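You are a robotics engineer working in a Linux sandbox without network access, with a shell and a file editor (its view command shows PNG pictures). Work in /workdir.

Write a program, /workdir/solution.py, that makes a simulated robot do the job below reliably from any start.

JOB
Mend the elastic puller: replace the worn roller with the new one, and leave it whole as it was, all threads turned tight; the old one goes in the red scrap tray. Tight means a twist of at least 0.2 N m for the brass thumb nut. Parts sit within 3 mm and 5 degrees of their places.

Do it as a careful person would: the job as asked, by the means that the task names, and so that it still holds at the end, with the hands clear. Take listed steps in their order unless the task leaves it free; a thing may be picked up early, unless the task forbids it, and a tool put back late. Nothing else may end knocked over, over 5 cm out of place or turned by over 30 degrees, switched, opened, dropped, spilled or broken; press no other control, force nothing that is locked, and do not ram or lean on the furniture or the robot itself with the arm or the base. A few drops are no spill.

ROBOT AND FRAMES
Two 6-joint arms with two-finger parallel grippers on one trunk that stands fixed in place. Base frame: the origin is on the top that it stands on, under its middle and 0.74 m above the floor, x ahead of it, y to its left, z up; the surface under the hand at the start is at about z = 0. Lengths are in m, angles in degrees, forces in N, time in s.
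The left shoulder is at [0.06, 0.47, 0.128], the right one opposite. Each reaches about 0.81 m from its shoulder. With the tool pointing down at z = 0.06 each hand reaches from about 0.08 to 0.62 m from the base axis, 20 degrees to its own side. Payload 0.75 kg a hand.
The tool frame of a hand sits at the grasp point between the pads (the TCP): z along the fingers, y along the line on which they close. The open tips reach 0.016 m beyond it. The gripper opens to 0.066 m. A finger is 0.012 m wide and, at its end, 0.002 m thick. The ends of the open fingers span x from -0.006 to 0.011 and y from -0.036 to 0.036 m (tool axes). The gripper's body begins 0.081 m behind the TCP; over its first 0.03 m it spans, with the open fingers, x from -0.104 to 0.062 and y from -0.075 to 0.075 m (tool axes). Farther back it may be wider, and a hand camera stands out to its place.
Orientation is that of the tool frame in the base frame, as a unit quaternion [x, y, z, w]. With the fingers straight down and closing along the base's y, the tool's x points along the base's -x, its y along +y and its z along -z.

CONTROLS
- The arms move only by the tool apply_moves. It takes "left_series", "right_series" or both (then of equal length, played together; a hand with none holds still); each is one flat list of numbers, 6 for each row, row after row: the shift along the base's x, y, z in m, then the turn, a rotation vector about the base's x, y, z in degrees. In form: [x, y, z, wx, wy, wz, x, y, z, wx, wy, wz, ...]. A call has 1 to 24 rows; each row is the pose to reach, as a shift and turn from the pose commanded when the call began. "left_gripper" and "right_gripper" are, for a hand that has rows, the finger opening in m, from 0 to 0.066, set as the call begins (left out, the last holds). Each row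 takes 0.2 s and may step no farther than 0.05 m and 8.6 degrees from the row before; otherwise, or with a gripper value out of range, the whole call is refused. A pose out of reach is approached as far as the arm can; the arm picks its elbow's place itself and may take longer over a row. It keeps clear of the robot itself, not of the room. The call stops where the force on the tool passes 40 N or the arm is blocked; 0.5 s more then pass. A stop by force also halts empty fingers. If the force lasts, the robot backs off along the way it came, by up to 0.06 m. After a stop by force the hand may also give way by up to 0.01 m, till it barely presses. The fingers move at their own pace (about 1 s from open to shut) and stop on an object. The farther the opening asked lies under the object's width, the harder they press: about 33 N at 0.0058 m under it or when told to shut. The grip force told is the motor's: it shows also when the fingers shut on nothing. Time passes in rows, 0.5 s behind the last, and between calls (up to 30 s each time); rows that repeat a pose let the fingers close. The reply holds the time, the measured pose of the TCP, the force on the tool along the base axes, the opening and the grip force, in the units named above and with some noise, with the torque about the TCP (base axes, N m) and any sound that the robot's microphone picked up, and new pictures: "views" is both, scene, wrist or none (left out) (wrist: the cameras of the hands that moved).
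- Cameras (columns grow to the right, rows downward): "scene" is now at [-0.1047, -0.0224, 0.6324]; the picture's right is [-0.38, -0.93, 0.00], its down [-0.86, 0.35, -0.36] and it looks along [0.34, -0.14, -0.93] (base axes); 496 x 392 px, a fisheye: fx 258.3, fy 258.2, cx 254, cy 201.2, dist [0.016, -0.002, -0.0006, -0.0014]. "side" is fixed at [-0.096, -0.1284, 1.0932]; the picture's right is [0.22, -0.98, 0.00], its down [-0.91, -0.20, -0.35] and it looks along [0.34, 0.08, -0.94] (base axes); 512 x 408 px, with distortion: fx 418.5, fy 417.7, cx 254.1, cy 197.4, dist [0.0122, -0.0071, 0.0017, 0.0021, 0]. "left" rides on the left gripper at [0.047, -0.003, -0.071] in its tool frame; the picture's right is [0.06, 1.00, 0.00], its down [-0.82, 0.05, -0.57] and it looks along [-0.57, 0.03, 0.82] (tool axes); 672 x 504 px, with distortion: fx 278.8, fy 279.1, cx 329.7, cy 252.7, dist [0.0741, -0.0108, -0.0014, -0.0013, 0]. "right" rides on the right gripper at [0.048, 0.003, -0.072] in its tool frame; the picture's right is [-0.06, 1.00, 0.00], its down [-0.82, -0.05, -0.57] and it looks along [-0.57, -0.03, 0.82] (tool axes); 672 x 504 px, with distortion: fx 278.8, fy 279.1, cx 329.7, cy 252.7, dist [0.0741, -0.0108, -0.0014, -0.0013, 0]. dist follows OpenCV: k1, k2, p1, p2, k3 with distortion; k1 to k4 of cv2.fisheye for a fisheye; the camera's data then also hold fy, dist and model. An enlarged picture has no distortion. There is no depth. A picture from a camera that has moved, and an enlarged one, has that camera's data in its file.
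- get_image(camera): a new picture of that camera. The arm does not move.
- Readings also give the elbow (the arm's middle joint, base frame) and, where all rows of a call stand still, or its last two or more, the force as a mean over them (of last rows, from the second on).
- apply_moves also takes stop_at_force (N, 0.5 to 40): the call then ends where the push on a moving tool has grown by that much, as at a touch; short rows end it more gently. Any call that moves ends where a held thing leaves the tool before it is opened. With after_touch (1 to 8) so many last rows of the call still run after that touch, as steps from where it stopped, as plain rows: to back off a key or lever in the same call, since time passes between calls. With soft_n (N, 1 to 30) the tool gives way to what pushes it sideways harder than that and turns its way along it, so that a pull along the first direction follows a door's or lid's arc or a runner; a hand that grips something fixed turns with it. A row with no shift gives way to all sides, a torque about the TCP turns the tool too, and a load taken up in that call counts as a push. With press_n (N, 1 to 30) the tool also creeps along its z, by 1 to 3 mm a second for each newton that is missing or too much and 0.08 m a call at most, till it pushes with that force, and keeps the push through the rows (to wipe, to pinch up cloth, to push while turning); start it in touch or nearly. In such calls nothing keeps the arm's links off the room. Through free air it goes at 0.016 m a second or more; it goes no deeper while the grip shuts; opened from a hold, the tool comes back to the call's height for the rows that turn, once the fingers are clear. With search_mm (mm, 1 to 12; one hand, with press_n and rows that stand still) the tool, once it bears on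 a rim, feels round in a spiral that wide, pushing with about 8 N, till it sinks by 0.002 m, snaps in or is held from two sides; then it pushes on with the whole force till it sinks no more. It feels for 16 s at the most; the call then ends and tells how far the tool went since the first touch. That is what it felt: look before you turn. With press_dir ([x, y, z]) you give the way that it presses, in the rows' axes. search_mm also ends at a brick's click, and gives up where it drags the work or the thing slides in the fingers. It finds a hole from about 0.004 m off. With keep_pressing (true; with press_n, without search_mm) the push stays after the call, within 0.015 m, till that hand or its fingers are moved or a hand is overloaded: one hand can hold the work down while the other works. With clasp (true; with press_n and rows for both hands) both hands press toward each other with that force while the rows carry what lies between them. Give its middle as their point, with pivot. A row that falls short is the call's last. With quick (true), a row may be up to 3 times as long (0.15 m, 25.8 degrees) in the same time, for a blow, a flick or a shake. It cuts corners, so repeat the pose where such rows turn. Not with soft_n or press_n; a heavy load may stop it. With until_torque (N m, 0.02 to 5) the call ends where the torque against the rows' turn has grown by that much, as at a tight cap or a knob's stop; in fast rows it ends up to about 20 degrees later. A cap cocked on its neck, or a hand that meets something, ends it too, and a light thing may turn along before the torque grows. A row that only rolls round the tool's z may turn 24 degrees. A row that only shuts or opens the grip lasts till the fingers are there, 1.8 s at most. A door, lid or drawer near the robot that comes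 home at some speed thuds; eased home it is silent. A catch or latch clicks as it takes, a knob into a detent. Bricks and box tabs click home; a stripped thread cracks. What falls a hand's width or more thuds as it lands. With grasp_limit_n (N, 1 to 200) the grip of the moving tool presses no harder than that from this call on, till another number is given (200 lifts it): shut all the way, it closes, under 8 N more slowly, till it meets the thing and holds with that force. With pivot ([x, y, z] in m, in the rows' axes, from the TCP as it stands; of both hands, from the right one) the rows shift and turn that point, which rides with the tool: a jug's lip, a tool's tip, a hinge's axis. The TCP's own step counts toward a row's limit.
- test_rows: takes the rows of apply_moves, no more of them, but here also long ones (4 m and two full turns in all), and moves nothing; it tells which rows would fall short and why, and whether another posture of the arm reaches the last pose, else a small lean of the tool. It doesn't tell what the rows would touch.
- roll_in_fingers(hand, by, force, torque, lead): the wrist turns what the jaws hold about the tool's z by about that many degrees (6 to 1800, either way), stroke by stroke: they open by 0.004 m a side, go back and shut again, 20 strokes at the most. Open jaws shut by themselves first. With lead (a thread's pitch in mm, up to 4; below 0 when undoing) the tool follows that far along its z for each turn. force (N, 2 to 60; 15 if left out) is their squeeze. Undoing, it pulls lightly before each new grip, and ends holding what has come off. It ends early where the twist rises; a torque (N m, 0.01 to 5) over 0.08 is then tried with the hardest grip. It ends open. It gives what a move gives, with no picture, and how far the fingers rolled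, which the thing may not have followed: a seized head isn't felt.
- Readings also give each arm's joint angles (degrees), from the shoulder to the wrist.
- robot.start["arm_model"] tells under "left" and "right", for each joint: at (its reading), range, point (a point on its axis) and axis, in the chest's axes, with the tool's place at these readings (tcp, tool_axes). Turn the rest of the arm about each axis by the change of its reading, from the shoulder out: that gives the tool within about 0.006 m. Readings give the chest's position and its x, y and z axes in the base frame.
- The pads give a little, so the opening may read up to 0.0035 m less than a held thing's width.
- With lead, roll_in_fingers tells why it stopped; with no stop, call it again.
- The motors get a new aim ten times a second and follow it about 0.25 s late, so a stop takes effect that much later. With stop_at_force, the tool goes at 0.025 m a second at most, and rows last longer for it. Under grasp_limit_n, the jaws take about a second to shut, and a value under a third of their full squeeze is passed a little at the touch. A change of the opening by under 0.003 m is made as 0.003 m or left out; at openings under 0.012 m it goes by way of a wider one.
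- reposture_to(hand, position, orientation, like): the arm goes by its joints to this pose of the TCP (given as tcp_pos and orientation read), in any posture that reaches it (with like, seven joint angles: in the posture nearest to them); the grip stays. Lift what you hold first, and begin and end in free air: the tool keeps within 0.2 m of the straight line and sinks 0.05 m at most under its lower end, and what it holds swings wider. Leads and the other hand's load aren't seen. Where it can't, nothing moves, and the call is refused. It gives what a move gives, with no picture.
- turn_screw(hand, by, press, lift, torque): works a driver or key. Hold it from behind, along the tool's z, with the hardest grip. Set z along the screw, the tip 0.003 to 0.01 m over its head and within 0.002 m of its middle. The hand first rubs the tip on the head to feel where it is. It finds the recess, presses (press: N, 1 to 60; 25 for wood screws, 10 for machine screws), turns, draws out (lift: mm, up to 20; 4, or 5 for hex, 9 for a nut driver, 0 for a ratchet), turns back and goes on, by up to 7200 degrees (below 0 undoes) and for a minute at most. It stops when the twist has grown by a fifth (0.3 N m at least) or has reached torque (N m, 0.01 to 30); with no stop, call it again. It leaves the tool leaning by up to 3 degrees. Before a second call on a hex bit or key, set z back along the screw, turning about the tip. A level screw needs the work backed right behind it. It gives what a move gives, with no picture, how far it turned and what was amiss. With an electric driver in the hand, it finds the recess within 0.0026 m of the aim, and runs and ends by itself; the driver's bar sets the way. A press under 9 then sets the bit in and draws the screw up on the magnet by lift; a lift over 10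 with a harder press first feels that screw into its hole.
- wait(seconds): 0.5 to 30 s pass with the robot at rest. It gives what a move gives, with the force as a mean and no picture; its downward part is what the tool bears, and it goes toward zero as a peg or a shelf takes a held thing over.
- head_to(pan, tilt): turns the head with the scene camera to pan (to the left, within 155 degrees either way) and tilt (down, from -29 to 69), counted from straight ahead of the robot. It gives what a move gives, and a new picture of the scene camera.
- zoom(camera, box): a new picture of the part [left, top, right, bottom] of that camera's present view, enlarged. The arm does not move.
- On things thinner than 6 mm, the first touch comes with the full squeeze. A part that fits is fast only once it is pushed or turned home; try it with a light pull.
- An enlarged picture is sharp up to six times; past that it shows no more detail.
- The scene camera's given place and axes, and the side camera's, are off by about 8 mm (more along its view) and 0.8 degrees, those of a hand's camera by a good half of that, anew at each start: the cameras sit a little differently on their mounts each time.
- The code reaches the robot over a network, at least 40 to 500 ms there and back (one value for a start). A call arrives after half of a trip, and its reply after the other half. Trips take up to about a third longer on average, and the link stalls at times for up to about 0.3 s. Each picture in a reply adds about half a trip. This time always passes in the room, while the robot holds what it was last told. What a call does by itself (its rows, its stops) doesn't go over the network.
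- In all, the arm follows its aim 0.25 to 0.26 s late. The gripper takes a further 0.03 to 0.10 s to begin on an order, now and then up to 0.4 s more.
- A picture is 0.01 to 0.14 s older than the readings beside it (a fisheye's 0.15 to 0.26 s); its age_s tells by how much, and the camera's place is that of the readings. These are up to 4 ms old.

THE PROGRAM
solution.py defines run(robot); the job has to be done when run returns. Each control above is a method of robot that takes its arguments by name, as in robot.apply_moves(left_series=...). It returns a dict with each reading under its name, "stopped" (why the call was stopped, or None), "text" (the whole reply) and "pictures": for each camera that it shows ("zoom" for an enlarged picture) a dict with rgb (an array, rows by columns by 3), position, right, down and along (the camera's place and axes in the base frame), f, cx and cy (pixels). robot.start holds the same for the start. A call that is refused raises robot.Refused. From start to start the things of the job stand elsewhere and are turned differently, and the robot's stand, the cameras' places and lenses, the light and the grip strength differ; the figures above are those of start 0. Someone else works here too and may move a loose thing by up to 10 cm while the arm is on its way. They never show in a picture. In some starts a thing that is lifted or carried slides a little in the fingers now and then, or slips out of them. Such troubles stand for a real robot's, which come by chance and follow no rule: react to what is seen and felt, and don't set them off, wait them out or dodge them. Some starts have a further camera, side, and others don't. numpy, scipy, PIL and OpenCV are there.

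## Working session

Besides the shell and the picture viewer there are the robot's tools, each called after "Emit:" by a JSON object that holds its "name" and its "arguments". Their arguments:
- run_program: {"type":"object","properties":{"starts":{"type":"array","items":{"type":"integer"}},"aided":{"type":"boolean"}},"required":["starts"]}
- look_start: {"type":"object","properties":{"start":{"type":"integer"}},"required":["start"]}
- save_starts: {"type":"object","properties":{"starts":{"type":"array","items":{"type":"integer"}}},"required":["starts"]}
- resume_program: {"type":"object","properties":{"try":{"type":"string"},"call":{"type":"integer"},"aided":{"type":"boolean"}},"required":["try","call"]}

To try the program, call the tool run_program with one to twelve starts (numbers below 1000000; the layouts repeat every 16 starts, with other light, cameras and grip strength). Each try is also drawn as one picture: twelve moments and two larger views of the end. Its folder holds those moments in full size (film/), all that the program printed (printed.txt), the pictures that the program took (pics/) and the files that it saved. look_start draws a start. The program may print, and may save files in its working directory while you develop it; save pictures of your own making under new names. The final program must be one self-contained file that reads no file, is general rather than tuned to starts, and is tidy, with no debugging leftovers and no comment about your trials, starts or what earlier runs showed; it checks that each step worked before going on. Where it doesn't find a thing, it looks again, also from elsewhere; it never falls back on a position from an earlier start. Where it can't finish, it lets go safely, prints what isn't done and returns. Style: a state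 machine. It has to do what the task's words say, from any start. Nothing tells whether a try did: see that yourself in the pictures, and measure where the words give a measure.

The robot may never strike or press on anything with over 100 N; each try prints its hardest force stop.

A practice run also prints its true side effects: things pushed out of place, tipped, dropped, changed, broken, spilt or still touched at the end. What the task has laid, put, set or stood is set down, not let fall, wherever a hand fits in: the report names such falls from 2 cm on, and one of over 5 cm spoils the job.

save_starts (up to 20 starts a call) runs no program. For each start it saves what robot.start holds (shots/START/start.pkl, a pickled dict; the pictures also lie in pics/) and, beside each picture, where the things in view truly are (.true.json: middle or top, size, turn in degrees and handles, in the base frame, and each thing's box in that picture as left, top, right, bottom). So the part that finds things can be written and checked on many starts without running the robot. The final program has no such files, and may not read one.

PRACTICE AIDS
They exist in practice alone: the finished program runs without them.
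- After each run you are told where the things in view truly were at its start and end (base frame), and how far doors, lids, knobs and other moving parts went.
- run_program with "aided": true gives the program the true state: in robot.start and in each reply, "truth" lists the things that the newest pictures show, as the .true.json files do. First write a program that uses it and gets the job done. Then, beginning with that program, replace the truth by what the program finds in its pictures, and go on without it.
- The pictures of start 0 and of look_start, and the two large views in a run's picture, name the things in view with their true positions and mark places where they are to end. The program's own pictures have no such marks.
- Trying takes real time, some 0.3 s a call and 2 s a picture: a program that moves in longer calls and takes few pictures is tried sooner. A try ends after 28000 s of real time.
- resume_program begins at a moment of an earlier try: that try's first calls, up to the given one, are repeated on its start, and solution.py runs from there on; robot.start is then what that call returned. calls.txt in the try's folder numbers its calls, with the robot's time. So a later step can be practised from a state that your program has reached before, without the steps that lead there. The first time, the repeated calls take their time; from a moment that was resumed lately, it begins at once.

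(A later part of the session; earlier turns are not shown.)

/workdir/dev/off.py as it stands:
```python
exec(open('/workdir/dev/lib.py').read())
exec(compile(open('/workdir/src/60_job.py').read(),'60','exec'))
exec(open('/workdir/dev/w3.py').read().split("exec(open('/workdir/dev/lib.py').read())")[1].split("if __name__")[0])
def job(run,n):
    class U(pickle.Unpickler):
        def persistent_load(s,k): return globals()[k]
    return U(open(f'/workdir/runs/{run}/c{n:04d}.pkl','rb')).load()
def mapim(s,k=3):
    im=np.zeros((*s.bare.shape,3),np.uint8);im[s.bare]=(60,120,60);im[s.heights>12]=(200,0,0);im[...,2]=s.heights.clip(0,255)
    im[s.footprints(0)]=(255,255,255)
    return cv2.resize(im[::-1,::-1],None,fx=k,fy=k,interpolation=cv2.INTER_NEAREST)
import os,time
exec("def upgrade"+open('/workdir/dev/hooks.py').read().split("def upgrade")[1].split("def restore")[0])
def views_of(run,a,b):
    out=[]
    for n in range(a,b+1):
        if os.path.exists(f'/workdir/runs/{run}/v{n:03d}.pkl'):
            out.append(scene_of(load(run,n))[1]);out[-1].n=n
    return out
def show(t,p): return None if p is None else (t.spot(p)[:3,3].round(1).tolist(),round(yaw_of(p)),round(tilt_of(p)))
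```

```bash
cd /workdir && sed -n 1,420p src/60_job.py
```

```text
# ---------------------------------------------------------------- the job

def noise_at(point, shift=0.15, turn=0.04):
    """Scatter of the world's pose as the camera sees it, from a hand that is at this point."""
    lever = np.eye(6)
    lever[:3, 3:] = np.cross(np.eye(3), point)
    return lever @ np.linalg.inv(spread(shift, turn)) @ lever.T


class Job:
    """A state machine: each state does one step, checks it, and returns the next state."""

    PATIENCE, MOST_CHOICES = 20, 120
    CRUISE = 182.0
    STROKE = 150.0
    TWIST = 0.35
    SEATED = 2.0
    LEANS = (0, -15, 15, -30, 30, -45, 35)
    LOOKS = [(45, 20), (45, 60), (85, 40), (85, 90), (130, 70)]
    DRAGS = [(0, 3.0), (0, 1.0), (45, 1.0), (-45, 2.0), (-45, 1.0), (45, 2.0)]
    ANY_TURN = np.arange(-180, 180, 15)
    LEFT_REST = np.array([0.30, 0.47, 0.33])
    HEAD_TURNS = [(-20, 62), (5, 55), (-45, 55), (-20, 42)]
    CALIBRATION_POSES = [(0, 0, 205, 60), (0, -60, 190, 100), (0, 40, 190, 0), (0, 0, 185, -50), (0, 0, 180, 180)]
    STATIONS = [[(150, -190, 0), (220, -80, 0), (320, -130, 0), (410, -220, 0), (330, -330, 90), (200, -260, 90), (260, -90, 90)],
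                [(190, -60, 90), (300, -110, 140), (400, -200, 140), (420, -380, 90), (270, -330, 0), (170, -230, -60), (200, -90, -60)]]

    def __init__(self, robot):
        self.robot, self.hand, self.scene = robot, Hand(robot), Scene()
        self.wheel, *self.nuts, self.bridge, self.flange, self.worn, self.new = self.scene.parts
        self.order = [self.new, self.flange, self.bridge, *self.nuts, self.wheel]
        self.keyed = {self.new: (0, 90, 180, 270), self.bridge: (0,)}
        self.part, self.hold, self.grasped = None, None, None
        self.guesses, self.calibrated, self.towed = [], False, np.zeros(3)
        self.choices, self.setbacks, self.drags = 0, 0, 0
        self.state = self.park_left_arm

    def run(self):
        while self.state:
            self.step()

    def step(self):
        try:
            self.state = self.state()
        except (Setback, np.linalg.LinAlgError) as setback:
            print(f"{self.state.__name__}: {setback}")
            self.setbacks += 1
            if self.state in (self.give_up, self.withdraw):
                self.state = self.report
            else:
                self.state = self.recover if self.setbacks <= self.PATIENCE else self.give_up

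    # ------------------------------------------------------------ looking

    def look(self, radius=0, turns=(0,)):
        """Takes a picture from the hand and refines the calibration on the puller, if that is in view."""
        hand, calibration = self.hand, self.hand.calibration
        view = hand.look()
        tool = inv(calibration.seat())
        view.fingers = [(finger_bulk(hand.width), tool, 1.5)]
        view.covers = view.fingers + ([] if self.hold is None else [(self.part.shape, tool @ self.hold, 2.0)])

        def world(errors):
            return inv(calibration.tool(hand.joints, errors) @ calibration.seat(errors))

        noise, puller = noise_at(hand.tool[:3, 3]), self.scene.puller()
        guess, prior = calibration.expect(world, noise)
        if radius:
            view.fit = search(view, puller, spun(guess, turns), prior, radius, view.covers, 4)
        else:
            view.fit = Fit(view, puller, guess, prior, view.covers)
        if view.fit.share > 0.6 and view.fit.count > 80:
            calibration.learn(world, view.fit, noise)
        view.camera = hand.tool @ calibration.seat()
        return view

    def look_at_fingers(self):
        """Finds how the camera sits on the hand."""
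        hand, calibration = self.hand, self.hand.calibration
        view, shape, noise = hand.look(), finger_shape(hand.width), np.linalg.inv(spread(0.1, 0.1))

        def tool(errors):
            return inv(calibration.seat(errors))

        guess, prior = calibration.expect(tool, noise)
        fit = Fit(view, shape, guess, prior, (), (5, 3, 2, 1.5), strongest_shift(view, shape, guess, 18, 1.5))
        if fit.share > 0.85:
            calibration.learn(tool, fit, noise)
        return fit.share > 0.85

    def look_at_held(self):
        """Measures how the part sits in the fingers, where it may have slid or swung about the line between the pads."""
        view, part, seat = self.look(), self.part, self.hand.calibration.seat()
        guess, axes = inv(seat) @ self.grasped, np.kron(np.eye(2), self.grasped[:3, :3])
        fit = search(view, part.shape, [guess], spread((1.5, 1.5, 0.5), (0.5, 0.5, 3)), 8, view.fingers)
        for most in (24, 60):
            slides = [moved(guess, axes.T @ np.r_[0, 0, z, 0, swing * DEG, 0])
                      for z in (-4, 0, 4, 8) for swing in range(-most, most + 1, 6)]
            prior = axes.T @ spread((8, 0.7, 8), (0.7, 0.6 * most, 3)) @ axes
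            slid = search(view, part.shape, slides, prior, 45, view.fingers, 4)
            best = slid if slid.count > 1.1 * fit.count + 4 else fit
            if best.sound and self.hand.holds():
                self.hold = seat @ best.seen
                self.grasped = self.hold if best is slid else self.grasped
                return view
        raise Setback(f"the {part.name} was not seen in the fingers")

    def sight(self, thing, view, radius):
        """Finds a loose thing anew near the place where it was."""
        place, fit = self.scene.locate(thing, view, thing.pose, 5, radius)
        thing.pose = place if self.scene.borne_out(thing, view, fit) else None
        if thing.pose is None:
            raise Setback(f"the {thing.name} is not where it was")

    def look_at_tray(self):
        self.travel(hand_down(*self.scene.tray.pose[:2, 3], self.CRUISE, 30))
        self.hand.grip(WIDE_OPEN)
        view = self.look()
        self.sight(self.scene.tray, view, 45)
        return view

    def look_at_pin(self, part):
        """Notes whether a part is on its pin and how high it sits there, from two sides if need be."""
        for yaw in (40, 140):
            self.travel(hand_down(*part.home[:2, 3], 185, yaw))
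            lift = self.scene.lift_of(part, self.look(8))
            if lift is not None:
                break
        part.fitted, part.lift = lift is not None, max(lift or 0.0, 0.0)
        part.fast = part.fast and part.fitted and part.lift < self.SEATED

    # ------------------------------------------------------------ planning

    def room(self, tool, part, width=None):
        """How clear of everything but a part the open hand is at this pose and on its way out."""
        top = at_height(backed(tool, 45), self.CRUISE)
        needed = [tool] if tilt_of(tool) > 172 else [hand_down(*top[:3, 3], yaw_of(top)), top, tool]
        if not all(map(self.hand.reaches, needed)):
            return -99.0
        skin = hand_points(width or part.opening)
        way_out = np.vstack([carry(backed(tool, way), skin) for way in (0, 8, 20, 32, 45, 70, 110)])
        return min(self.scene.clearance(way_out, part), carry(tool, skin[skin[:, 2] < -40])[:, 2].min() - 5)

    def roomiest(self, tools, rooms, least):
        """The numbers of the tool poses with more room than `least`; first those with much room and little turning."""
        turns = np.array([abs(self.hand.last_joint(tool) - 30) for tool in tools])
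        return [i for i in np.argsort(0.02 * turns - np.minimum(rooms, 12)) if rooms[i] > least]

    def lifts_out(self, part, place, tool):
        """Whether a loose part is free to follow the tool on its way out."""
        way_out = np.vstack([carry(backed(tool, way) @ inv(tool) @ place, part.core) for way in range(3, 110, 3)])
        return self.scene.gap(way_out, part) > 0

    def plan_grasp(self, part, place, most=180, width=None, least=2.5):
        """The tool pose that holds a part most nearly upright and, if it can be, fit for putting it on.

        None if no grasp within `most` degrees of the part's axis has more room than `least` at this opening.
        """
        for swing, tools in part.grasps(place, (0,) if part.fitted else self.LEANS):
            if swing > most:
                break
            rooms = [self.room(tool, part, width) for tool in tools]
            if part in self.keyed and not swing:
                later = [max(self.room(home @ inv(place) @ tool, part) for home in spun(part.home, self.keyed[part])) for tool in tools]
                rooms = np.minimum(rooms, np.maximum(2 * np.array(later), 2.6))
            for i in self.roomiest(tools, rooms, least):
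                if part.fitted or self.lifts_out(part, place, tools[i]):
                    return tools[i]
        return None

    def plan_pick_up(self, part):
        """A grasp for a loose part, the opening for it and the room that it needs: in a tight place, less. None if there is none."""
        for width, least in ((part.opening, 2.5), (part.width + 5, 0.8)):
            grasp = self.plan_grasp(part, part.pose, 180, width, least)
            if grasp is not None:
                return grasp, width, least
        return None

    def plan_grasp_on_pin(self, part):
        grasp = self.plan_grasp(part, raised(part.home, part.lift))
        if grasp is None:
            raise Setback(f"there is no room to grip the {part.name}")
        return grasp

    def with_room(self, places, least):
        """Those of these poses for the held part that leave the hand room, the best first."""
        tools = [place @ inv(self.hold) for place in places]
        return [places[i] for i in self.roomiest(tools, [self.room(tool, self.part) for tool in tools], least)]

    def attitudes_to_leave(self):
        """Attitudes in which the hand can set the held part down, the upright one first; it may tip the last degrees by itself."""
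        for rest in (0,) if self.part is self.bridge else (0, 90, -90, 180):
            lean = wrap(lean_of(inv(self.hold)) + rest)
            short = lean - np.clip(lean, min(self.LEANS), max(self.LEANS))
            if abs(short) < 16 or self.part is self.bridge:
                yield tipped(rest - short, self.hold[1, :3])

    def plan_setting_down(self):
        """A pose for the held part: in the tray for the worn roller, else on a free spot of the bench.

        A part that cannot be stood upright yet is laid where the next grasp can raise it further.
        """
        scene, part = self.scene, self.part
        to_scrap = part is self.worn and tilt_of(self.hold) > 160 and not self.tray_is_taken()
        spots = scene.tray_spots() if to_scrap else scene.parking_spots(part)[:600:5]
        for attitude, least, spot in product(self.attitudes_to_leave(), (10.0, 4.0), spots):
            places = [part.stood(attitude, turned) for turned in spun(spot, (0, 180) if part is self.bridge else self.ANY_TURN)]
            for place in self.with_room(places, least):
                if tilt_of(place) < 45 or self.plan_grasp(part, place, tilt_of(place) - 32) is not None:
                    return place
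        scene.tray.pose = None
        raise Setback(f"there is no room to set the {part.name} down")

    def plan_looks(self, part):
        """Two tool poses from which the camera has a close view of a loose part, from different sides; none if there is no room."""
        scene, corners, options = self.scene, carry(part.pose, part.corners), []
        for yaw, (height, aside) in product(self.ANY_TURN[::2], self.LOOKS):
            tool = hand_down(*part.spot(part.pose)[:2, 3], corners[:, 2].max() + height, yaw) @ pose((aside, 0, 0))
            if self.room(tool, None, WIDE_OPEN) > 6:
                hidden = scene.hides((tool @ self.hand.calibration.seat())[:3, 3], corners, part).mean()
                options.append((hidden + height / 500 + abs(self.hand.last_joint(tool)) / 3000, yaw, tool))
        if not options:
            return []
        _, yaw, first = min(options, key=lambda option: option[0])
        return [first, min(options, key=lambda option: option[0] - min(abs(wrap(option[1] - yaw)), 90) / 200)[2]]

    def way_into_the_open(self, part):
        corners = carry(part.pose, part.corners)
        upper = corners[corners[:, 2] > corners[:, 2].mean()]
        return max((rot(UP * angle * DEG) @ [18, 0, 0] for angle in self.ANY_TURN),
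                   key=lambda way: sum(self.scene.clearance(upper + share * way, part) for share in (0.2, 0.5, 1, 1.5)))

    def plan_drag(self, part, shift):
        """A tool pose with the nearly shut fingertips on a part's top that has room for this shift."""
        top = (*part.spot(part.pose)[:2, 3], carry(part.pose, part.corners)[:, 2].max())
        for lean in (0, -30, 30):
            tools = [hand_down(*top, yaw) @ tipped(lean) @ pose((-PAD_X, 0, -TIP)) for yaw in self.ANY_TURN]
            rooms = [min(self.room(at @ tool, part, 6) for at in (pose(), pose(shift))) for tool in tools]
            for i in self.roomiest(tools, rooms, 2.0):
                return tools[i]
        raise Setback(f"there is no room to get at the {part.name}")

    def sits_well(self):
        """Whether the held part can be fitted as it is held. A nut has to lie on the wrist's axis."""
        part, hold = self.part, self.hold
        lean, depth = 180 - tilt_of(hold), hold[2, 3] - part.grasp[1]
        if part in self.nuts:
            return lean < 2.0 and abs(hold[0, 3]) < 1.8 and -3 < depth < 5
        return lean < 6.0 and abs(hold[0, 3] - part.grasp[0]) < 6 and -2 < depth < 6

    # ------------------------------------------------------------ moving

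    def travel(self, goal, height=CRUISE):
        """Goes up, across and down. The hand crosses upright, and does not turn near the mast."""
        mast, corners = self.hand.calibration.base()[:2, 3], []
        if self.hold is not None:
            height = max(height, PULLER_TOP + 17 + carry(self.hold, self.part.corners)[:, 2].max())
        for end in (self.hand.tool, goal):
            top = at_height(end, max(height, end[2, 3]))
            out = top[:2, 3] - mast
            away = mast + out * max(1, 200 / norm(out))
            corners.append([top, hand_down(*top[:3, 3], yaw_of(top)), hand_down(*away, top[2, 3], yaw_of(top))])
        self.hand.glide(*corners[0], *corners[1][::-1], goal, step=35)

    def rise(self, height=CRUISE - 10):
        self.hand.glide(at_height(self.hand.tool, max(height, self.hand.tool[2, 3])), step=8)

    def slide(self, goal, leg=8.0):
        """Moves along a pin or towards a surface in short legs, wiggling where it is held up; tells whether it arrived."""
        hand, lead = self.hand, 0.0
        begin, end = hand.tool[2, 3], goal[2, 3]
        for z in np.linspace(begin, end, int(np.ceil(abs(end - begin) / leg)) + 1)[1:]:
            for wiggle in (0, 0, 1.5, 3, 6):
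                hand.glide(at_height(goal, z + lead), step=4, free=False)
                if wiggle:
                    hand.shake(wiggle * DEG)
                lag = z - hand.tool[2, 3]
                if abs(lag) < 3:
                    break
                lead = np.clip(lead + 0.6 * lag, -4, 4)
            else:
                return False
        return True

    def close_on(self, part, place):
        """Shuts the fingers and checks by their opening that the part is between them."""
        hand = self.hand
        hand.grip(0)
        if not -4.5 < hand.width - part.width < 1.5:
            raise Setback(f"the fingers missed the {part.name}")
        self.hold = inv(hand.tool) @ place
        self.hold[1, 3] = 0
        self.grasped = self.hold

    def let_go(self):
        self.hold = None
        self.hand.grip(self.part.opening)

    def underside(self):
        return (self.hand.tool @ self.hold)[2, 3]

    def comes_along(self):
        """Pulls lightly at the gripped part and tells whether it is free."""
        hand = self.hand
        aim, tool = hand.aim, hand.tool
        for pull in (7, 10):
            hand.send([aim + hand.calibration.joints(raised(tool, pull), hand.joints) - hand.joints] * 2)
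            rise = hand.tool[2, 3] - tool[2, 3]
            if rise > 2.0:
                return True
            if rise < 1.3:
                break
        hand.send([aim])
        return False

    def pull_wheel(self):
        hand = self.hand
        begin = hand.tool
        for rise in range(6, 40, 3):
            hand.glide(raised(begin, rise), step=5, free=False)
            if hand.tool[2, 3] > begin[2, 3] + 6:
                return
        raise Setback("the hand wheel does not come off")

    def press(self, goal, most):
        """Aims ever deeper below a pose until something snaps, the hand passes that pose or it pushes with `most` N."""
        hand, snapped = self.hand, False
        for depth in range(0, 45, 2):
            whole = hand.drive(hand.route([raised(goal, -depth)], 5), free=False)
            snapped = hand.heard("snap")
            if snapped or not whole or hand.push > most or hand.tool[2, 3] < goal[2, 3] - 2.5:
                break
        hand.glide(hand.tool, free=False)
        return snapped

    def grip_nut(self, angle):
        """Turns the open hand to this angle of its last joint, centres it round the nut on its stud and grips it."""
        hand, part = self.hand, self.part
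        place = raised(part.home, part.lift)
        hand.roll(angle)
        hand.go(hand_down(*place[:2, 3], place[2, 3] + part.grasp[1], yaw_of(hand.tool)), 0.5, 0.8, step=8)
        self.close_on(part, place)

    def unscrew(self):
        hand, part = self.hand, self.part
        for _ in range(16):
            self.grip_nut(self.STROKE)
            hand.roll(-self.STROKE)
            part.lift = min(part.lift + STROKE_LEAD, STUD_TOP - part.home[2, 3])
            if self.comes_along():
                return
            self.let_go()
        raise Setback(f"the {part.name} does not come off")

    def turn_home(self, drags):
        """Turns the gripped nut in short steps until it is tight or the stroke is used up; gives the highest twist.

        `drags` collects the readings of the wrist's friction alone.
        """
        hand, twist, past = self.hand, 0.0, 0
        while hand.aim[5] < self.STROKE * DEG and twist < self.TWIST and past < 10:
            hand.roll(hand.aim[5] / DEG + (3 if past else 10))
            reading = hand.twist - np.median(drags)
            if reading > 0.08 or twist > 0.15:
                twist, past = max(twist, reading), past + 1
            else:
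                past = 0
                drags.append(hand.twist)
        return twist

    def line_up(self, place):
        """Brings the held part's hole just over its pin."""
        hand, part = self.hand, self.part
        for height, leeway in ((10, 1.5), (2.5, 0.35)):
            self.look_at_held()
            if not self.sits_well():
                raise Setback(f"the {part.name} has slid in the fingers")
            over = at_height(place, part.pin_top + height)
            hand.go(over @ inv(self.hold), leeway, 2 * leeway, 0.6, self.hold[:3, 3], step=8, tries=20)

    def dip(self, depth):
        """Lowers the lined-up part to this depth under the top of its pin, with as little sway as can be."""
        sink = self.underside() - self.part.pin_top + depth
        self.hand.nudge(np.r_[0, 0, -sink, 0, 0, 0], [0.15, 0.15, 1, 3 * DEG, 3 * DEG, DEG], self.hold[:3, 3], free=False)

    # ------------------------------------------------------------ states: finding things

    def park_left_arm(self):
        """The left hand is not needed; it waits on its own side."""
        place = np.array(self.hand.reply["left_tcp_pos"])
        if place[1] < 0.35:
            way = self.LEFT_REST - place
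            rows = [[*way[:2] * share, way[2] * min(1, 4 * share), 0, 0, 0] for share in np.linspace(0, 1, 25)[1:]]
            reply = self.hand.call("apply_moves", left_series=np.ravel(rows).tolist())
            if reply["left_tcp_pos"][1] < 0.35:
                raise Setback("the left hand did not get out of the way")
        return self.find_puller

    def find_puller(self):
        """Looks for the puller from the head."""
        for pan, tilt in self.HEAD_TURNS:
            if self.guesses:
                break
            picture = self.hand.call("head_to", pan=pan + 3 * (self.setbacks % 4), tilt=tilt)["pictures"]["scene"]
            self.guesses = puller_guesses(View(picture), self.scene.puller())
        if not self.guesses:
            self.hand.glide(self.hand.calibration.base() @ hand_down(300, -470, 320, 0))
            raise Setback("the puller was not found")
        return self.calibrate

    def calibrate(self):
        """Looks at the puller from several sides, to learn where the hand truly is."""
        hand, scene = self.hand, self.scene
        hand.calibration = Calibration(hand.chain, hand.calibration.told_seat, inv(self.guesses.pop(0)))
        hand.take_aim()
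        hand.settle()
        self.travel(hand_down(-30, -20, 290, 0), 310)
        fingers = self.look_at_fingers()
        view = self.look(70, range(-15, 16, 3))
        for place in self.CALIBRATION_POSES:
```

```bash
cd /workdir && sed -n 421,805p src/60_job.py
```

```text
            if view.fit.share < 0.58:
                raise Setback("the puller was not recognised from close by")
            hand.glide(hand_down(*place))
            view = self.look(20)
        if not (self.look_at_fingers() or fingers):
            raise Setback("the fingers were not recognised")
        base = hand.calibration.base()
        scene.robot = Shape().cylinder(55, 0, 700, *base[:2, 3]).cylinder(95, 0, 220, *carry(base, hand.chain.points[1])[:2])
        self.calibrated = True
        return self.survey

    def survey(self):
        """Looks over the bench from high up, maps it and finds what lies about."""
        hand, scene, views = self.hand, self.scene, []
        if self.hold is None:
            hand.grip(WIDE_OPEN)
        wanted = [scene.tray] + [part for part in scene.parts[::-1] if not part.fitted and not self.carries(part)]
        for stations in self.STATIONS:
            for x, y, yaw in stations:
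                self.travel(hand.calibration.base() @ hand_down(x, y, 305, yaw), 305)
                views.append(self.look(8))
            missing = scene.find(wanted, views)
            if not missing and self.setbacks < 4:
                break
        if missing:
            raise Setback(f"the {missing[0].name} was not found")
        return self.choose

    def examine(self):
        """Finds out from two sides how a part lies that the hand did not stand there, or that it is not there."""
        scene, part, views = self.scene, self.part, []
        self.rise()
        self.hand.grip(WIDE_OPEN)
        if scene.in_tray(part.spot(part.pose), -25):
            self.look_at_tray()
        for tool in self.plan_looks(part):
            self.travel(tool)
            views.append(self.look())
        part.pose = scene.examine(part, views) if views else None
        part.sure = part.pose is not None
        if not part.sure and not part.other_poses:
            raise Setback(f"the {part.name} is not where it seemed to be")
        if part.sure:
            part.other_poses = []
        else:
            part.pose = part.other_poses.pop(0)
        return self.choose

    def carries(self, part):
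        return self.hold is not None and part is self.part

    def scrapped(self):
        worn = self.worn
        return not worn.fitted and worn.pose is not None and worn.sure and self.scene.in_tray(worn.spot(worn.pose), 12)

    def tray_is_taken(self):
        """Whether a good part lies in the tray."""
        return any(part is not self.worn and self.scene.in_tray(part.spot(part.pose)) for part in self.scene.loose(self.scene.tray))

    def is_astray(self, part):
        """Whether a loose part is anywhere but in the tray, if it is the worn roller, or else upright on the bench."""
        if part is self.worn:
            return not part.sure or not (self.scrapped() or self.tray_is_taken())
        return not part.sure or tilt_of(part.pose) > 1 or part.pose[2, 3] > 1

    def choose(self):
        """Picks the next step from what is known of the parts."""
        scene = self.scene
        self.choices += 1
        if self.choices > self.MOST_CHOICES:
            return self.give_up
        if scene.tray.pose is None or any(not part.fitted and part.pose is None and not self.carries(part) for part in scene.parts):
            return self.survey
        due = next((part for part in self.order if not part.fast), None) if self.scrapped() else None
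        if self.hold is not None:
            return self.put_on if self.part is due and self.sits_well() else self.set_down
        for part in scene.parts:
            if not part.fitted and self.is_astray(part):
                self.part = part
                return self.pick_up if part.sure else self.examine
        if self.worn.fitted:
            self.part = next(part for part in scene.parts if part.fitted)
            return self.take_off
        if due is None:
            return self.inspect
        self.part = due
        if not due.fitted:
            return self.pick_up
        return self.tighten if due in self.nuts else self.press_wheel if due is self.wheel else self.take_off

    # ------------------------------------------------------------ states: taking apart

    def take_off(self):
        hand, part = self.hand, self.part
        place, grasp = raised(part.home, part.lift), self.plan_grasp_on_pin(part)
        self.travel(at_height(grasp, 175))
        hand.grip(part.opening)
        self.look()
        part.fast = False
        if part in self.nuts:
            self.unscrew()
        else:
            hand.go(grasp, 0.7, 0.8, step=8)
            self.close_on(part, place)
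        clear = at_height(hand.tool, part.pin_top + 10 + part.grasp[1])
        if part is self.wheel:
            self.pull_wheel()
        if not self.slide(clear):
            raise Setback(f"the {part.name} does not come off")
        part.fitted = False
        self.rise()
        self.look_at_held()
        return self.choose

    def check_spot(self, place):
        """Looks at the held part and at where it is to go, and gives that place as it is now."""
        scene, view = self.scene, self.look_at_held()
        if scene.in_tray(place):
            before = scene.tray.pose
            self.sight(scene.tray, view, 15)
            return pose((scene.tray.pose - before)[:3, 3]) @ place
        if not scene.is_clear(view, self.part, place):
            raise Setback(f"something lies where the {self.part.name} was to go")
        return place

    def set_down(self):
        hand, part, place = self.hand, self.part, self.plan_setting_down()
        self.travel(backed(place @ inv(self.hold), 130))
        for way in (130, 45):
            hand.glide(backed(place @ inv(self.hold), way))
            place = self.check_spot(place)
            if self.room(place @ inv(self.hold), part) < 2:
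                return self.choose
        tool = place @ inv(self.hold)
        hand.go(backed(tool, 10), 1.5, 1.0, 1.0, step=10)
        if not self.slide(raised(tool, -1), 12) and hand.tool[2, 3] > tool[2, 3] + 8:
            raise Setback(f"the {part.name} met something on its way down")
        part.pose = part.left_at = self.scene.settled(part, place)
        part.sure = tilt_of(place) < 5 and tilt_of(self.hold) > 160
        self.let_go()
        hand.glide(backed(hand.tool, 45), step=10)
        if part.sure:
            self.sight(part, self.look(), 15)
        return self.choose

    # ------------------------------------------------------------ states: putting together

    def pick_up(self):
        hand, part = self.hand, self.part
        plan = self.plan_pick_up(part)
        if plan is None:
            return self.make_room
        grasp, width, least = plan
        self.travel(backed(grasp, 50))
        hand.grip(width)
        for way, radius in ((45, 25), (22, 10)):
            hand.glide(backed(grasp, way), step=10)
            before = part.pose
            self.sight(part, self.look(), radius)
            grasp = part.pose @ inv(before) @ grasp
            if self.room(grasp, part, width) < least - 1:
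                hand.glide(hand.tool @ pose(UP * (way - 45)), step=10)
                return self.choose
        hand.go(raised(grasp, 1), 0.7, 0.8, step=6)
        place, part.pose = part.pose, None
        self.close_on(part, place)
        hand.glide(backed(hand.tool, 45), step=8)
        self.look_at_held()
        return self.choose

    def make_room(self):
        """Turns to another loose part, if that one is in the fingers' way and can be gripped."""
        part = self.part
        for other in self.scene.parts:
            if other is part or other.fitted or not other.sure or norm((other.pose - part.pose)[:3, 3]) > 150:
                continue
            place, other.pose = other.pose, None
            in_the_way = self.plan_pick_up(part) is not None
            other.pose = place
            if in_the_way and self.plan_pick_up(other) is not None:
                part.sure, self.part = False, other
                return self.pick_up
        return self.drag

    def drag(self):
        """Draws a part that the fingers cannot get round into the open, with their tips pressed on its top.

        Each try takes another way and pressure. Where the tray has come along with the part, it is drawn back.
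        """
        hand, part, tray = self.hand, self.part, self.scene.tray
        in_tray, before = self.scene.in_tray(part.spot(part.pose)), tray.pose
        turn, depth = self.DRAGS[self.drags % len(self.DRAGS)]
        if in_tray and norm(self.towed) > 18:
            tool, shift, depth = self.plan_drag(part, np.zeros(3)), -self.towed, 3.0
        else:
            self.drags += 1
            shift = rot(UP * turn * DEG) @ self.way_into_the_open(part)
            tool = self.plan_drag(part, shift)
        self.rise()
        hand.grip(6)
        self.travel(backed(tool, 45))
        hand.go(raised(tool, 3), 0.7, 0.5, step=6)
        hand.glide(raised(tool, -depth), pose(shift) @ raised(tool, -depth), step=3, free=False)
        hand.glide(backed(hand.tool, 45), step=8, free=False)
        part.pose, part.sure = pose(0.6 * shift) @ part.pose, False
        if in_tray:
            self.look_at_tray()
            self.towed += (tray.pose - before)[:3, 3]
        return self.choose

    def put_on(self):
        hand, part = self.hand, self.part
        if part in self.nuts:
            places = spun(part.home, [self.STROKE + hand.last_joint(part.home @ inv(self.hold))])
        else:
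            places = self.with_room(spun(part.home, self.keyed.get(part, self.ANY_TURN)), 1.0)
        if not places and part is self.bridge:
            places = self.with_room(spun(part.home, [180]), 1.0)
        if not places:
            return self.set_down
        place = places[0]
        self.travel(at_height(place, part.pin_top + 22) @ inv(self.hold))
        self.line_up(place)
        if part in self.nuts:
            return self.screw_on
        self.dip(5)
        if part is self.wheel:
            return self.snap_on
        if not self.slide(raised(place, -1.5) @ inv(self.hold)):
            raise Setback(f"the {part.name} stuck on its way down")
        self.let_go()
        part.fitted = True
        self.rise()
        lift = self.scene.lift_of(part, self.look())
        if lift is None or lift > self.SEATED:
            raise Setback(f"the {part.name} is not seen in its place")
        part.lift, part.fast = 0.0, True
        return self.choose

    def screw_on(self):
        """Sets the held nut on its stud and turns it until its thread has caught."""
        hand, part = self.hand, self.part
        self.dip(3)
        hand.roll(self.STROKE, until_torque=0.25)
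        if self.comes_along():
            raise Setback(f"the thread of the {part.name} did not catch")
        self.let_go()
        part.fitted, part.lift = True, 6.4
        return self.tighten

    def tighten(self):
        """Runs a nut down its stud stroke by stroke, and turns it tight."""
        hand, part = self.hand, self.part
        if norm(hand.tool[:2, 3] - part.home[:2, 3]) > 4 or hand.tool[2, 3] > 160:
            self.travel(hand_down(*part.home[:2, 3], 175, 60))
            hand.grip(part.opening)
            self.look()
            hand.roll(-self.STROKE)
        drags = []
        for angle in (-7, -4, -1):
            hand.roll(angle - self.STROKE)
            drags.append(abs(hand.twist))
        for _ in range(13):
            self.grip_nut(-self.STROKE)
            twist = 0.0
            if part.lift > 1.5:
                hand.roll(self.STROKE, until_torque=0.25)
                drags.append(hand.twist)
            else:
                twist = self.turn_home(drags)
            part.lift = max(0.0, part.lift - STROKE_LEAD)
            self.let_go()
            if twist > 0.28:
                self.rise()
                lift = self.scene.lift_of(part, self.look())
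                if lift is None or lift > self.SEATED:
                    raise Setback(f"the {part.name} is not seen in its place")
                part.lift, part.fast = 0.0, True
                return self.choose
        raise Setback(f"the {part.name} does not get tight")

    def snap_on(self):
        """Pushes the held wheel down its shaft until it snaps on."""
        hand, part = self.hand, self.part
        seated = part.home @ upright(0, 0, 0, yaw_of(hand.tool @ self.hold)) @ inv(self.hold)
        if not self.slide(raised(seated, 3)):
            raise Setback(f"the {part.name} did not go onto the shaft")
        snapped = self.press(seated, 30)
        self.let_go()
        part.fitted, part.lift, part.fast = True, 0.0, snapped
        self.rise()
        return self.choose

    def press_wheel(self):
        """Presses a wheel that lies loose on its shaft home with the fingertips, and tries it with a light pull."""
        hand, part = self.hand, self.part
        grasp = self.plan_grasp_on_pin(part)
        top = at_height(grasp, PULLER_TOP + TIP) @ pose((part.grasp[0] - PAD_X, 0, 0))
        self.travel(at_height(top, 175))
        self.look()
        hand.grip(6)
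        hand.go(raised(top, 5), 0.7, 1.0, step=6)
        part.fast = self.press(top, 38)
        self.rise()
        if not part.fast:
            hand.grip(part.opening)
            hand.go(grasp, 0.7, 0.8, step=8)
            self.close_on(part, part.home)
            if self.comes_along():
                raise Setback(f"the {part.name} did not snap on")
            self.let_go()
            part.fast = True
            self.rise()
        return self.choose

    # ------------------------------------------------------------ states: trouble, and the end

    def free_hand(self):
        """Gets the hand into free air. It keeps a part that comes along, and lets go of anything else."""
        hand, part = self.hand, self.part
        leans = tilt_of(hand.tool) < 170
        if leans:
            hand.glide(backed(hand.tool, np.clip(1.4 * (50 - hand.tool[2, 3]), 0, 45)), step=8, free=False)
        if hand.holds() and self.hold is not None and (leans or self.underside() > part.pin_top + 3 or self.comes_along()):
            part.fitted, part.fast, part.pose = False, False, None
            self.slide(at_height(hand.tool, max(hand.tool[2, 3] + 1, min(hand.tool[2, 3] + 70, self.CRUISE - 10))))
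        elif part is not None:
            part.left_at = part.left_at if self.hold is None else hand.tool @ self.hold
            self.let_go()
        self.rise()
        hand.take_aim()
        hand.settle()

    def recover(self):
        """After a setback: frees the hand and finds out where the part in question is now."""
        if not self.calibrated:
            return self.park_left_arm
        self.free_hand()
        if self.hold is not None:
            self.travel(hand_down(-40, -40 * (self.setbacks % 3), self.CRUISE + 40, yaw_of(self.hand.tool)))
            self.look_at_held()
        elif self.part is not None:
            rival = {self.worn: self.new, self.new: self.worn}.get(self.part)
            if rival is None or not rival.fitted:
                self.look_at_pin(self.part)
            self.part.pose = None
        return self.choose

    def inspect(self):
        """Checks that the parts on top sit in their places and that the worn roller lies in the tray."""
        for self.part in (self.bridge, *self.nuts, self.wheel):
            self.look_at_pin(self.part)
            if not self.part.fast:
                raise Setback(f"the {self.part.name} is not in its place")
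        self.part = None
        self.sight(self.worn, self.look_at_tray(), 15)
        return self.withdraw if self.scrapped() else self.choose

    def give_up(self):
        """Puts down what the hand still holds."""
        if not self.calibrated:
            return self.report
        self.free_hand()
        if self.hold is not None:
            tool = self.plan_setting_down() @ inv(self.hold)
            self.travel(backed(tool, 45))
            self.hand.glide(backed(tool, 10), step=10)
            self.slide(raised(tool, -3))
            self.let_go()
            self.hand.glide(backed(tool, 45), step=10)
        return self.withdraw

    def withdraw(self):
        self.travel(self.hand.calibration.base() @ hand_down(280, -330, 305, 0), 305)
        return self.report

    def report(self):
        undone = [f"the {part.name} is not fast in its place" for part in self.order if not part.fast]
        if not self.scrapped():
            undone.append("the worn roller is not in the scrap tray")
        print("Not done: " + "; ".join(undone) + "." if undone else "The puller is mended.")


def run(robot):
    Job(robot).run()
```

```bash
cd /workdir && cat dev/hooks.py && cat dev/chaos.py && grep -n "==\|:" runs/032_start201/log.txt | tail -60 | cut -c1-200
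```

```text
# ======== dev hooks
import pickle,os,sys,traceback,time
np.set_printoptions(linewidth=220,precision=2,suppress=True)
class Counted:
    def __init__(s,r,n=0): s._r=r;s.n=n;s.start=r.start;s.Refused=r.Refused
    def __getattr__(s,k):
        f=getattr(s._r,k)
        def g(**a):
            s.n+=1;r=f(**a)
            ex=[l for l in r['text'].split('\n') if l.startswith(('heard','stop'))]
            if ex or r['stopped']: print('  !call',s.n,k,ex,r['stopped'])
            return r
        return g
def wrap_method(cls,name,after):
    f=getattr(cls,name)
    def g(s,*a,**k):
        r=f(s,*a,**k);after(s,r,*a,**k);return r
    g.__name__=name;setattr(cls,name,g)
DEV={}
def F(h): return 'F%s T%.2f w%.1f g%.0f'%(np.array(h.reply['right_ft_force']),h.reply['right_torque'][2],h.width,h.reply['right_finger_force'])
def _look(j,v,*a,**k):
    h=j.hand;n=j.robot.n;c=h.calibration
    cv2.imwrite(f'v{n:03d}.png',v.rgb[:,:,::-1])
    pickle.dump(dict(lens=dict(f=v.focal[0],fy=v.focal[1],cx=v.centre[0],cy=v.centre[1],dist=v.dist),tool=h.tool,seat=c.seat(),width=h.width,base=c.base(),seen=v.fit.seen,hold=j.hold,grasped=j.grasped,part=j.part and j.part.name,fitted=[p.fitted for p in j.scene.parts],poses=[p.pose for p in j.scene.parts+[j.scene.tray]],tint=j.scene.tint),open(f'v{n:03d}.pkl','wb'))
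    print('  look',n,'%.2f n%d'%(v.fit.share,v.fit.count),'res',(inv(v.fit.seen)@inv(c.seat())-h.tool)[:3,3],'at',h.tool[:3,3],'yaw %.0f'%yaw_of(h.tool))
wrap_method(Job,'look',_look)
FITS=[];_search=search
def search(*a,**k):
    f=_search(*a,**k);FITS.append(f);del FITS[:-3];return f
def _held(j,v,*a):
    slid=j.grasped is j.hold;f=FITS[-1 if slid else -2]
    print('  held %.2f'%f.share,j.hold[:3,3],'vs grasp',motion_to(j.grasped,j.hold)/[1,1,1,DEG,DEG,DEG],'w%.1f'%j.hand.width,'n %d/%d lean %.1f'%(FITS[-2].count,FITS[-1].count,180-tilt_of(j.hold)),'\n  * SLID' if slid else '')
wrap_method(Job,'look_at_held',_held)
wrap_method(Scene,'lift_of',lambda s,r,p,v: print('  lift',p.name,r))
wrap_method(Job,'slide',lambda j,r,g,*a: print('  slide',r,'miss',(j.hand.tool-g)[:3,3],F(j.hand)))
wrap_method(Job,'dip',lambda j,r,d: print('  dip %.1f'%d,(j.hand.tool@j.hold)[:3,3],F(j.hand)))
wrap_method(Job,'line_up',lambda j,r,*a: print('  lined',(j.hand.tool@j.hold)[:3,3],'tilt %.1f'%tilt_of(j.hand.tool@j.hold),F(j.hand)))
wrap_method(Job,'close_on',lambda j,r,*a: print('  grip',j.hand.tool[:3,3],F(j.hand)))
wrap_method(Job,'comes_along',lambda j,r,*a: print('  along',r,j.hand.tool[:3,3],F(j.hand)))
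wrap_method(Job,'survey',lambda j,r: print('  found',[(t.name,t.spot(t.pose)[:3,3].round(),round(yaw_of(t.pose)),'tilt %.0f'%tilt_of(t.pose),t.sure,len(t.other_poses)) for t in j.scene.loose()]))
wrap_method(Scene,'examine',lambda s,r,p,v: print('  * examined' if r is None or tilt_of(r)>1 else '  examined',p.name,r is not None and (p.spot(r)[:3,3],'tilt %.0f yaw %.0f'%(tilt_of(r),yaw_of(r)))))
wrap_method(Job,'calibrate',lambda j,r: print('  cal',j.hand.calibration.errors/Calibration.UNITS,j.hand.bias/DEG,j.hand.band/DEG))
wrap_method(Job,'turn_home',lambda j,r,d: print('  turn_home %.2f drag %.2f j6 %.0f'%(r,np.median(d),j.hand.joints[5]/DEG),j.hand.tool[:3,3],F(j.hand)))
wrap_method(Hand,'shake',lambda h,r,wiggle=0: print('  shake %.1f'%(wiggle/DEG),h.tool[:3,3],F(h)))
wrap_method(Hand,'drive',lambda h,r,*a,**k: abs(h.push)>7 and print('  push',h.tool[:3,3],F(h)))
_locate=Scene.locate
def locate(s,thing,view,guess,shift,radius,**k):
    p,f=_locate(s,thing,view,guess,shift,radius,**k)
    if shift==5: print('  locate',thing.name,'%.2f n%d'%(f.share,f.count),p[:3,3],'d',(p-guess)[:3,3],'yaw %.1f'%yaw_of(p))
    return p,f
Scene.locate=locate
_go=Hand.go
def go(h,goal,*a,**k):
    n=h.robot.n;r=_go(h,goal,*a,**k)
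    if not r or h.robot.n-n>10: print('  go',r,h.robot.n-n,(h.tool-goal)[:3,3])
    return r
Hand.go=go
def checkpoint(j):
    r=j.robot;st=j.state;j.robot=j.hand.robot=None;j.state=st.__name__;rep=j.hand.reply;j.hand.reply=None;b=j.scene.built;j.scene.built={}
    class P(pickle.Pickler):
        def persistent_id(s,o): return o.__name__ if isinstance(o,type) and globals().get(o.__name__) is o and o.__module__==Job.__module__ else None
        def reducer_override(s,o):
            if type(o).__module__==Job.__module__ and not isinstance(o,type) and hasattr(o,'__dict__') and not callable(o): return (object.__new__,(type(o),),o.__dict__)
            return NotImplemented
    with open(f'c{r.n:04d}.pkl','wb') as f: P(f).dump(j)
    j.robot=j.hand.robot=r;j.state=st;j.hand.reply=rep;j.scene.built=b
def upgrade(j):
    new=Scene()
    for t,u in zip(j.scene.parts+[j.scene.tray],new.parts+[new.tray]):
        if not hasattr(t,'sure'): t.sure=t.pose is not None and t is not j.scene.tray;t.other_poses=[]
        for k,v in u.__dict__.items():
            if k in ('shape','corners','core','grasp') or k not in t.__dict__: setattr(t,k,v)
    j.scene.frame=new.frame
    for k,v in dict(drags=0,towed=np.zeros(3)).items(): j.__dict__.setdefault(k,v)
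def restore(robot,run,n):
    class U(pickle.Unpickler):
        def persistent_load(s,k): return globals()[k]
    j=U(open(f'/workdir/runs/{run}/c{n:04d}.pkl','rb')).load()
    upgrade(j)
    j.robot=j.hand.robot=Counted(robot,n);j.state=getattr(j,j.state);j.hand.reply=robot.start
    return j
def run(robot):
    out=sys.stdout;sys.stdout=open('log.txt','w',buffering=1)
    try:
        mine=RESUME if not isinstance(RESUME,list) else next(r for r in RESUME if r[0].split('_')[1]==os.getcwd().split('_')[-1])
        j=restore(robot,*mine) if mine else Job(Counted(robot))
        if 'patch' in globals(): patch(j)
        t=time.time()
        while j.state:
            checkpoint(j);print('==',j.robot.n,j.state.__name__,j.part and j.part.name,'t=%.0f real %.0f'%(j.hand.reply['clock'],time.time()-t))
            if j.state.__name__ in STOP: break
            j.step()
        print('== END',j.robot.n,'setbacks',j.setbacks)
    except Exception: traceback.print_exc(file=sys.stdout);print('CRASH',traceback.format_exc()[-300:],file=out)
    finally: sys.stdout=out
CH={'left':3}
_travel=Job.travel
def travel(j,goal,height=Job.CRUISE):
    h=j.hand;rng=CH.setdefault('rng',np.random.default_rng(int(os.getcwd().split('start')[-1])+SEED))
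    name=j.state.__name__
    if j.hold is None or name not in('set_down','put_on') or not CH['left'] or CH.get('part') is j.part or rng.random()>CHANCE: return _travel(j,goal,height)
    CH['left']-=1;CH['part']=j.part
    def drive(s,route,free=True,**o):
        del Hand.drive;Hand.drive=keep
        k=int(rng.integers(2,max(3,len(route)-2)))
        s.send(list(route[1:k]-s.bias));print('* CHAOS drop',j.part.name,name,s.tool[:3,3])
        s.send(list(route[k:k+3]-s.bias)or[s.aim],j.part.opening+10);s.grip(0)
        raise Setback('dropped on purpose')
    keep=Hand.drive;Hand.drive=drive
    try: _travel(j,goal,height)
    finally: Hand.drive=keep
Job.travel=travel
SEED,CHANCE=0,0.25
650:== 1146 choose new roller t=2769 real 3123
651:== 1146 examine new roller t=2769 real 3123
652:== 1148 choose new roller t=2792 real 3134
653:== 1148 examine new roller t=2792 real 3134
654:== 1150 choose new roller t=2794 real 3136
655:== 1150 examine new roller t=2794 real 3136
656:== 1152 choose new roller t=2797 real 3137
657:== 1152 examine new roller t=2797 real 3137
658:examine: the new roller is not where it seemed to be
659:== 1154 recover new roller t=2800 real 3139
665:== 1164 choose new roller t=2822 real 3154
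666:== 1164 survey new roller t=2822 real 3154
682:== 1196 choose new roller t=2904 real 3251
683:== 1196 examine new roller t=2904 real 3251
684:== 1198 choose new roller t=2928 real 3265
685:== 1198 examine new roller t=2928 real 3265
686:== 1200 choose new roller t=2931 real 3267
687:== 1200 examine new roller t=2931 real 3267
688:== 1202 choose new roller t=2934 real 3268
689:== 1202 examine new roller t=2934 real 3268
693:examine: the new roller is not where it seemed to be
694:== 1209 recover new roller t=2949 real 3283
700:== 1218 choose new roller t=2973 real 3304
701:== 1218 survey new roller t=2973 real 3304
717:== 1250 choose new roller t=3056 real 3410
718:== 1250 examine new roller t=3056 real 3410
720:== 1252 choose new roller t=3079 real 3424
721:== 1252 examine new roller t=3079 real 3424
722:== 1254 choose new roller t=3082 real 3426
723:== 1254 examine new roller t=3082 real 3426
724:examine: the new roller is not where it seemed to be
725:== 1256 recover new roller t=3085 real 3428
731:== 1266 choose new roller t=3106 real 3445
732:== 1266 survey new roller t=3106 real 3445
748:== 1298 choose new roller t=3190 real 3554
749:== 1298 examine new roller t=3190 real 3554
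750:== 1300 choose new roller t=3214 real 3567
751:== 1300 examine new roller t=3214 real 3567
752:== 1302 choose new roller t=3217 real 3569
753:== 1302 examine new roller t=3217 real 3569
754:== 1304 choose new roller t=3220 real 3571
755:== 1304 examine new roller t=3220 real 3571
756:examine: the new roller is not where it seemed to be
757:== 1306 recover new roller t=3222 real 3573
763:== 1316 choose new roller t=3243 real 3591
764:== 1316 survey new roller t=3243 real 3591
781:== 1348 choose new roller t=3325 real 3692
782:== 1348 examine new roller t=3325 real 3692
783:== 1350 choose new roller t=3347 real 3704
784:== 1350 examine new roller t=3347 real 3704
785:== 1352 choose new roller t=3350 real 3706
786:== 1352 examine new roller t=3350 real 3706
787:== 1354 choose new roller t=3352 real 3708
788:== 1354 examine new roller t=3352 real 3708
789:examine: the new roller is not where it seemed to be
790:== 1356 give_up new roller t=3355 real 3709
793:== 1360 withdraw new roller t=3362 real 3714
794:== 1362 report new roller t=3367 real 3717
795:Not done: the new roller is not fast in its place; the flange is not fast in its place; the bridge is not fast in its place; the right thumb nut is not fast in its place; the left thumb nut is not
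796:== END 1362 setbacks 21
```

```bash
cd /workdir && cat dev/surveys.py dev/exams.py | head -150; ls runs/032_start201 | head -20
```

```text
exec(open('/workdir/dev/exams.py').read())
import re
def surveys(pattern):
    out=[]
    for f in sorted(glob.glob(f'/workdir/runs/{pattern}/log.txt')):
        run=f.split('/')[-2];L=open(f).read().split('\n');k=0
        for i,l in enumerate(L):
            if l.startswith('==') and ' survey ' in l:
                e=next(a for a in range(i+1,len(L)) if L[a].startswith('=='));looks=[int(x.split()[1]) for x in L[i:e] if x.startswith('  look')]
                truth={}
                for x in L[e:]:
                    if x.startswith('==') and re.search(' (drag|pick_up|set_down|take_off) ',x): break
                    m=re.search(r'examined (.*) \(array\(\[(.*)\]\), (.*)\)',x)
                    if m: truth.setdefault(m[1],([float(v) for v in m[2].split(',')],m[3]))
                if truth and looks: out.append(dict(run=run,n=int(l.split()[1]),looks=looks,truth=truth))
    return out
exec(open('/workdir/dev/off.py').read())
def exams(pattern):
    out=[]
    for f in sorted(glob.glob(f'/workdir/runs/{pattern}/log.txt')):
        run=f.split('/')[-2];cur=None
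        for l in open(f):
            if l.startswith('=='):
                if cur and len(cur['looks'])>=2 and 'ok' in cur: out.append(cur)
                cur=dict(run=run,n=int(l.split()[1]),looks=[]) if ' examine ' in l and 'END' not in l else None
            elif cur is not None:
                if l.startswith('  look'): cur['looks'].append(int(l.split()[1]))
                if 'examined' in l: cur['ok']='False' not in l;cur['line']=l.strip()
    return out
def cut(v,at,r=45,size=140,label=''):
    c=carry(inv(v.camera),[at]);px=v.project(c)[0].astype(int);r=int(np.clip(r*v.focal[0]/c[0,2],20,200))
    im=cv2.getRectSubPix(v.rgb[:,:,::-1].copy(),(2*r,2*r),(float(px[0]),float(px[1])))
    return cv2.putText(cv2.resize(im,(size,size),interpolation=cv2.INTER_AREA),label,(2,12),0,.4,(0,255,255),1)
def tile(ims,k):
    ims=ims+[ims[0]*0]*(-len(ims)%k)
    cv2.imwrite('/tmp/m.png',np.vstack([np.hstack(ims[i:i+k]) for i in range(0,len(ims),k)]))
c0000.pkl
c0001.pkl
c0019.pkl
c0036.pkl
c0043.pkl
c0056.pkl
c0068.pkl
c0170.pkl
c0181.pkl
c0293.pkl
c0306.pkl
c0320.pkl
c0331.pkl
c0349.pkl
c0359.pkl
c0384.pkl
c0394.pkl
c0412.pkl
c0415.pkl
c0424.pkl
```

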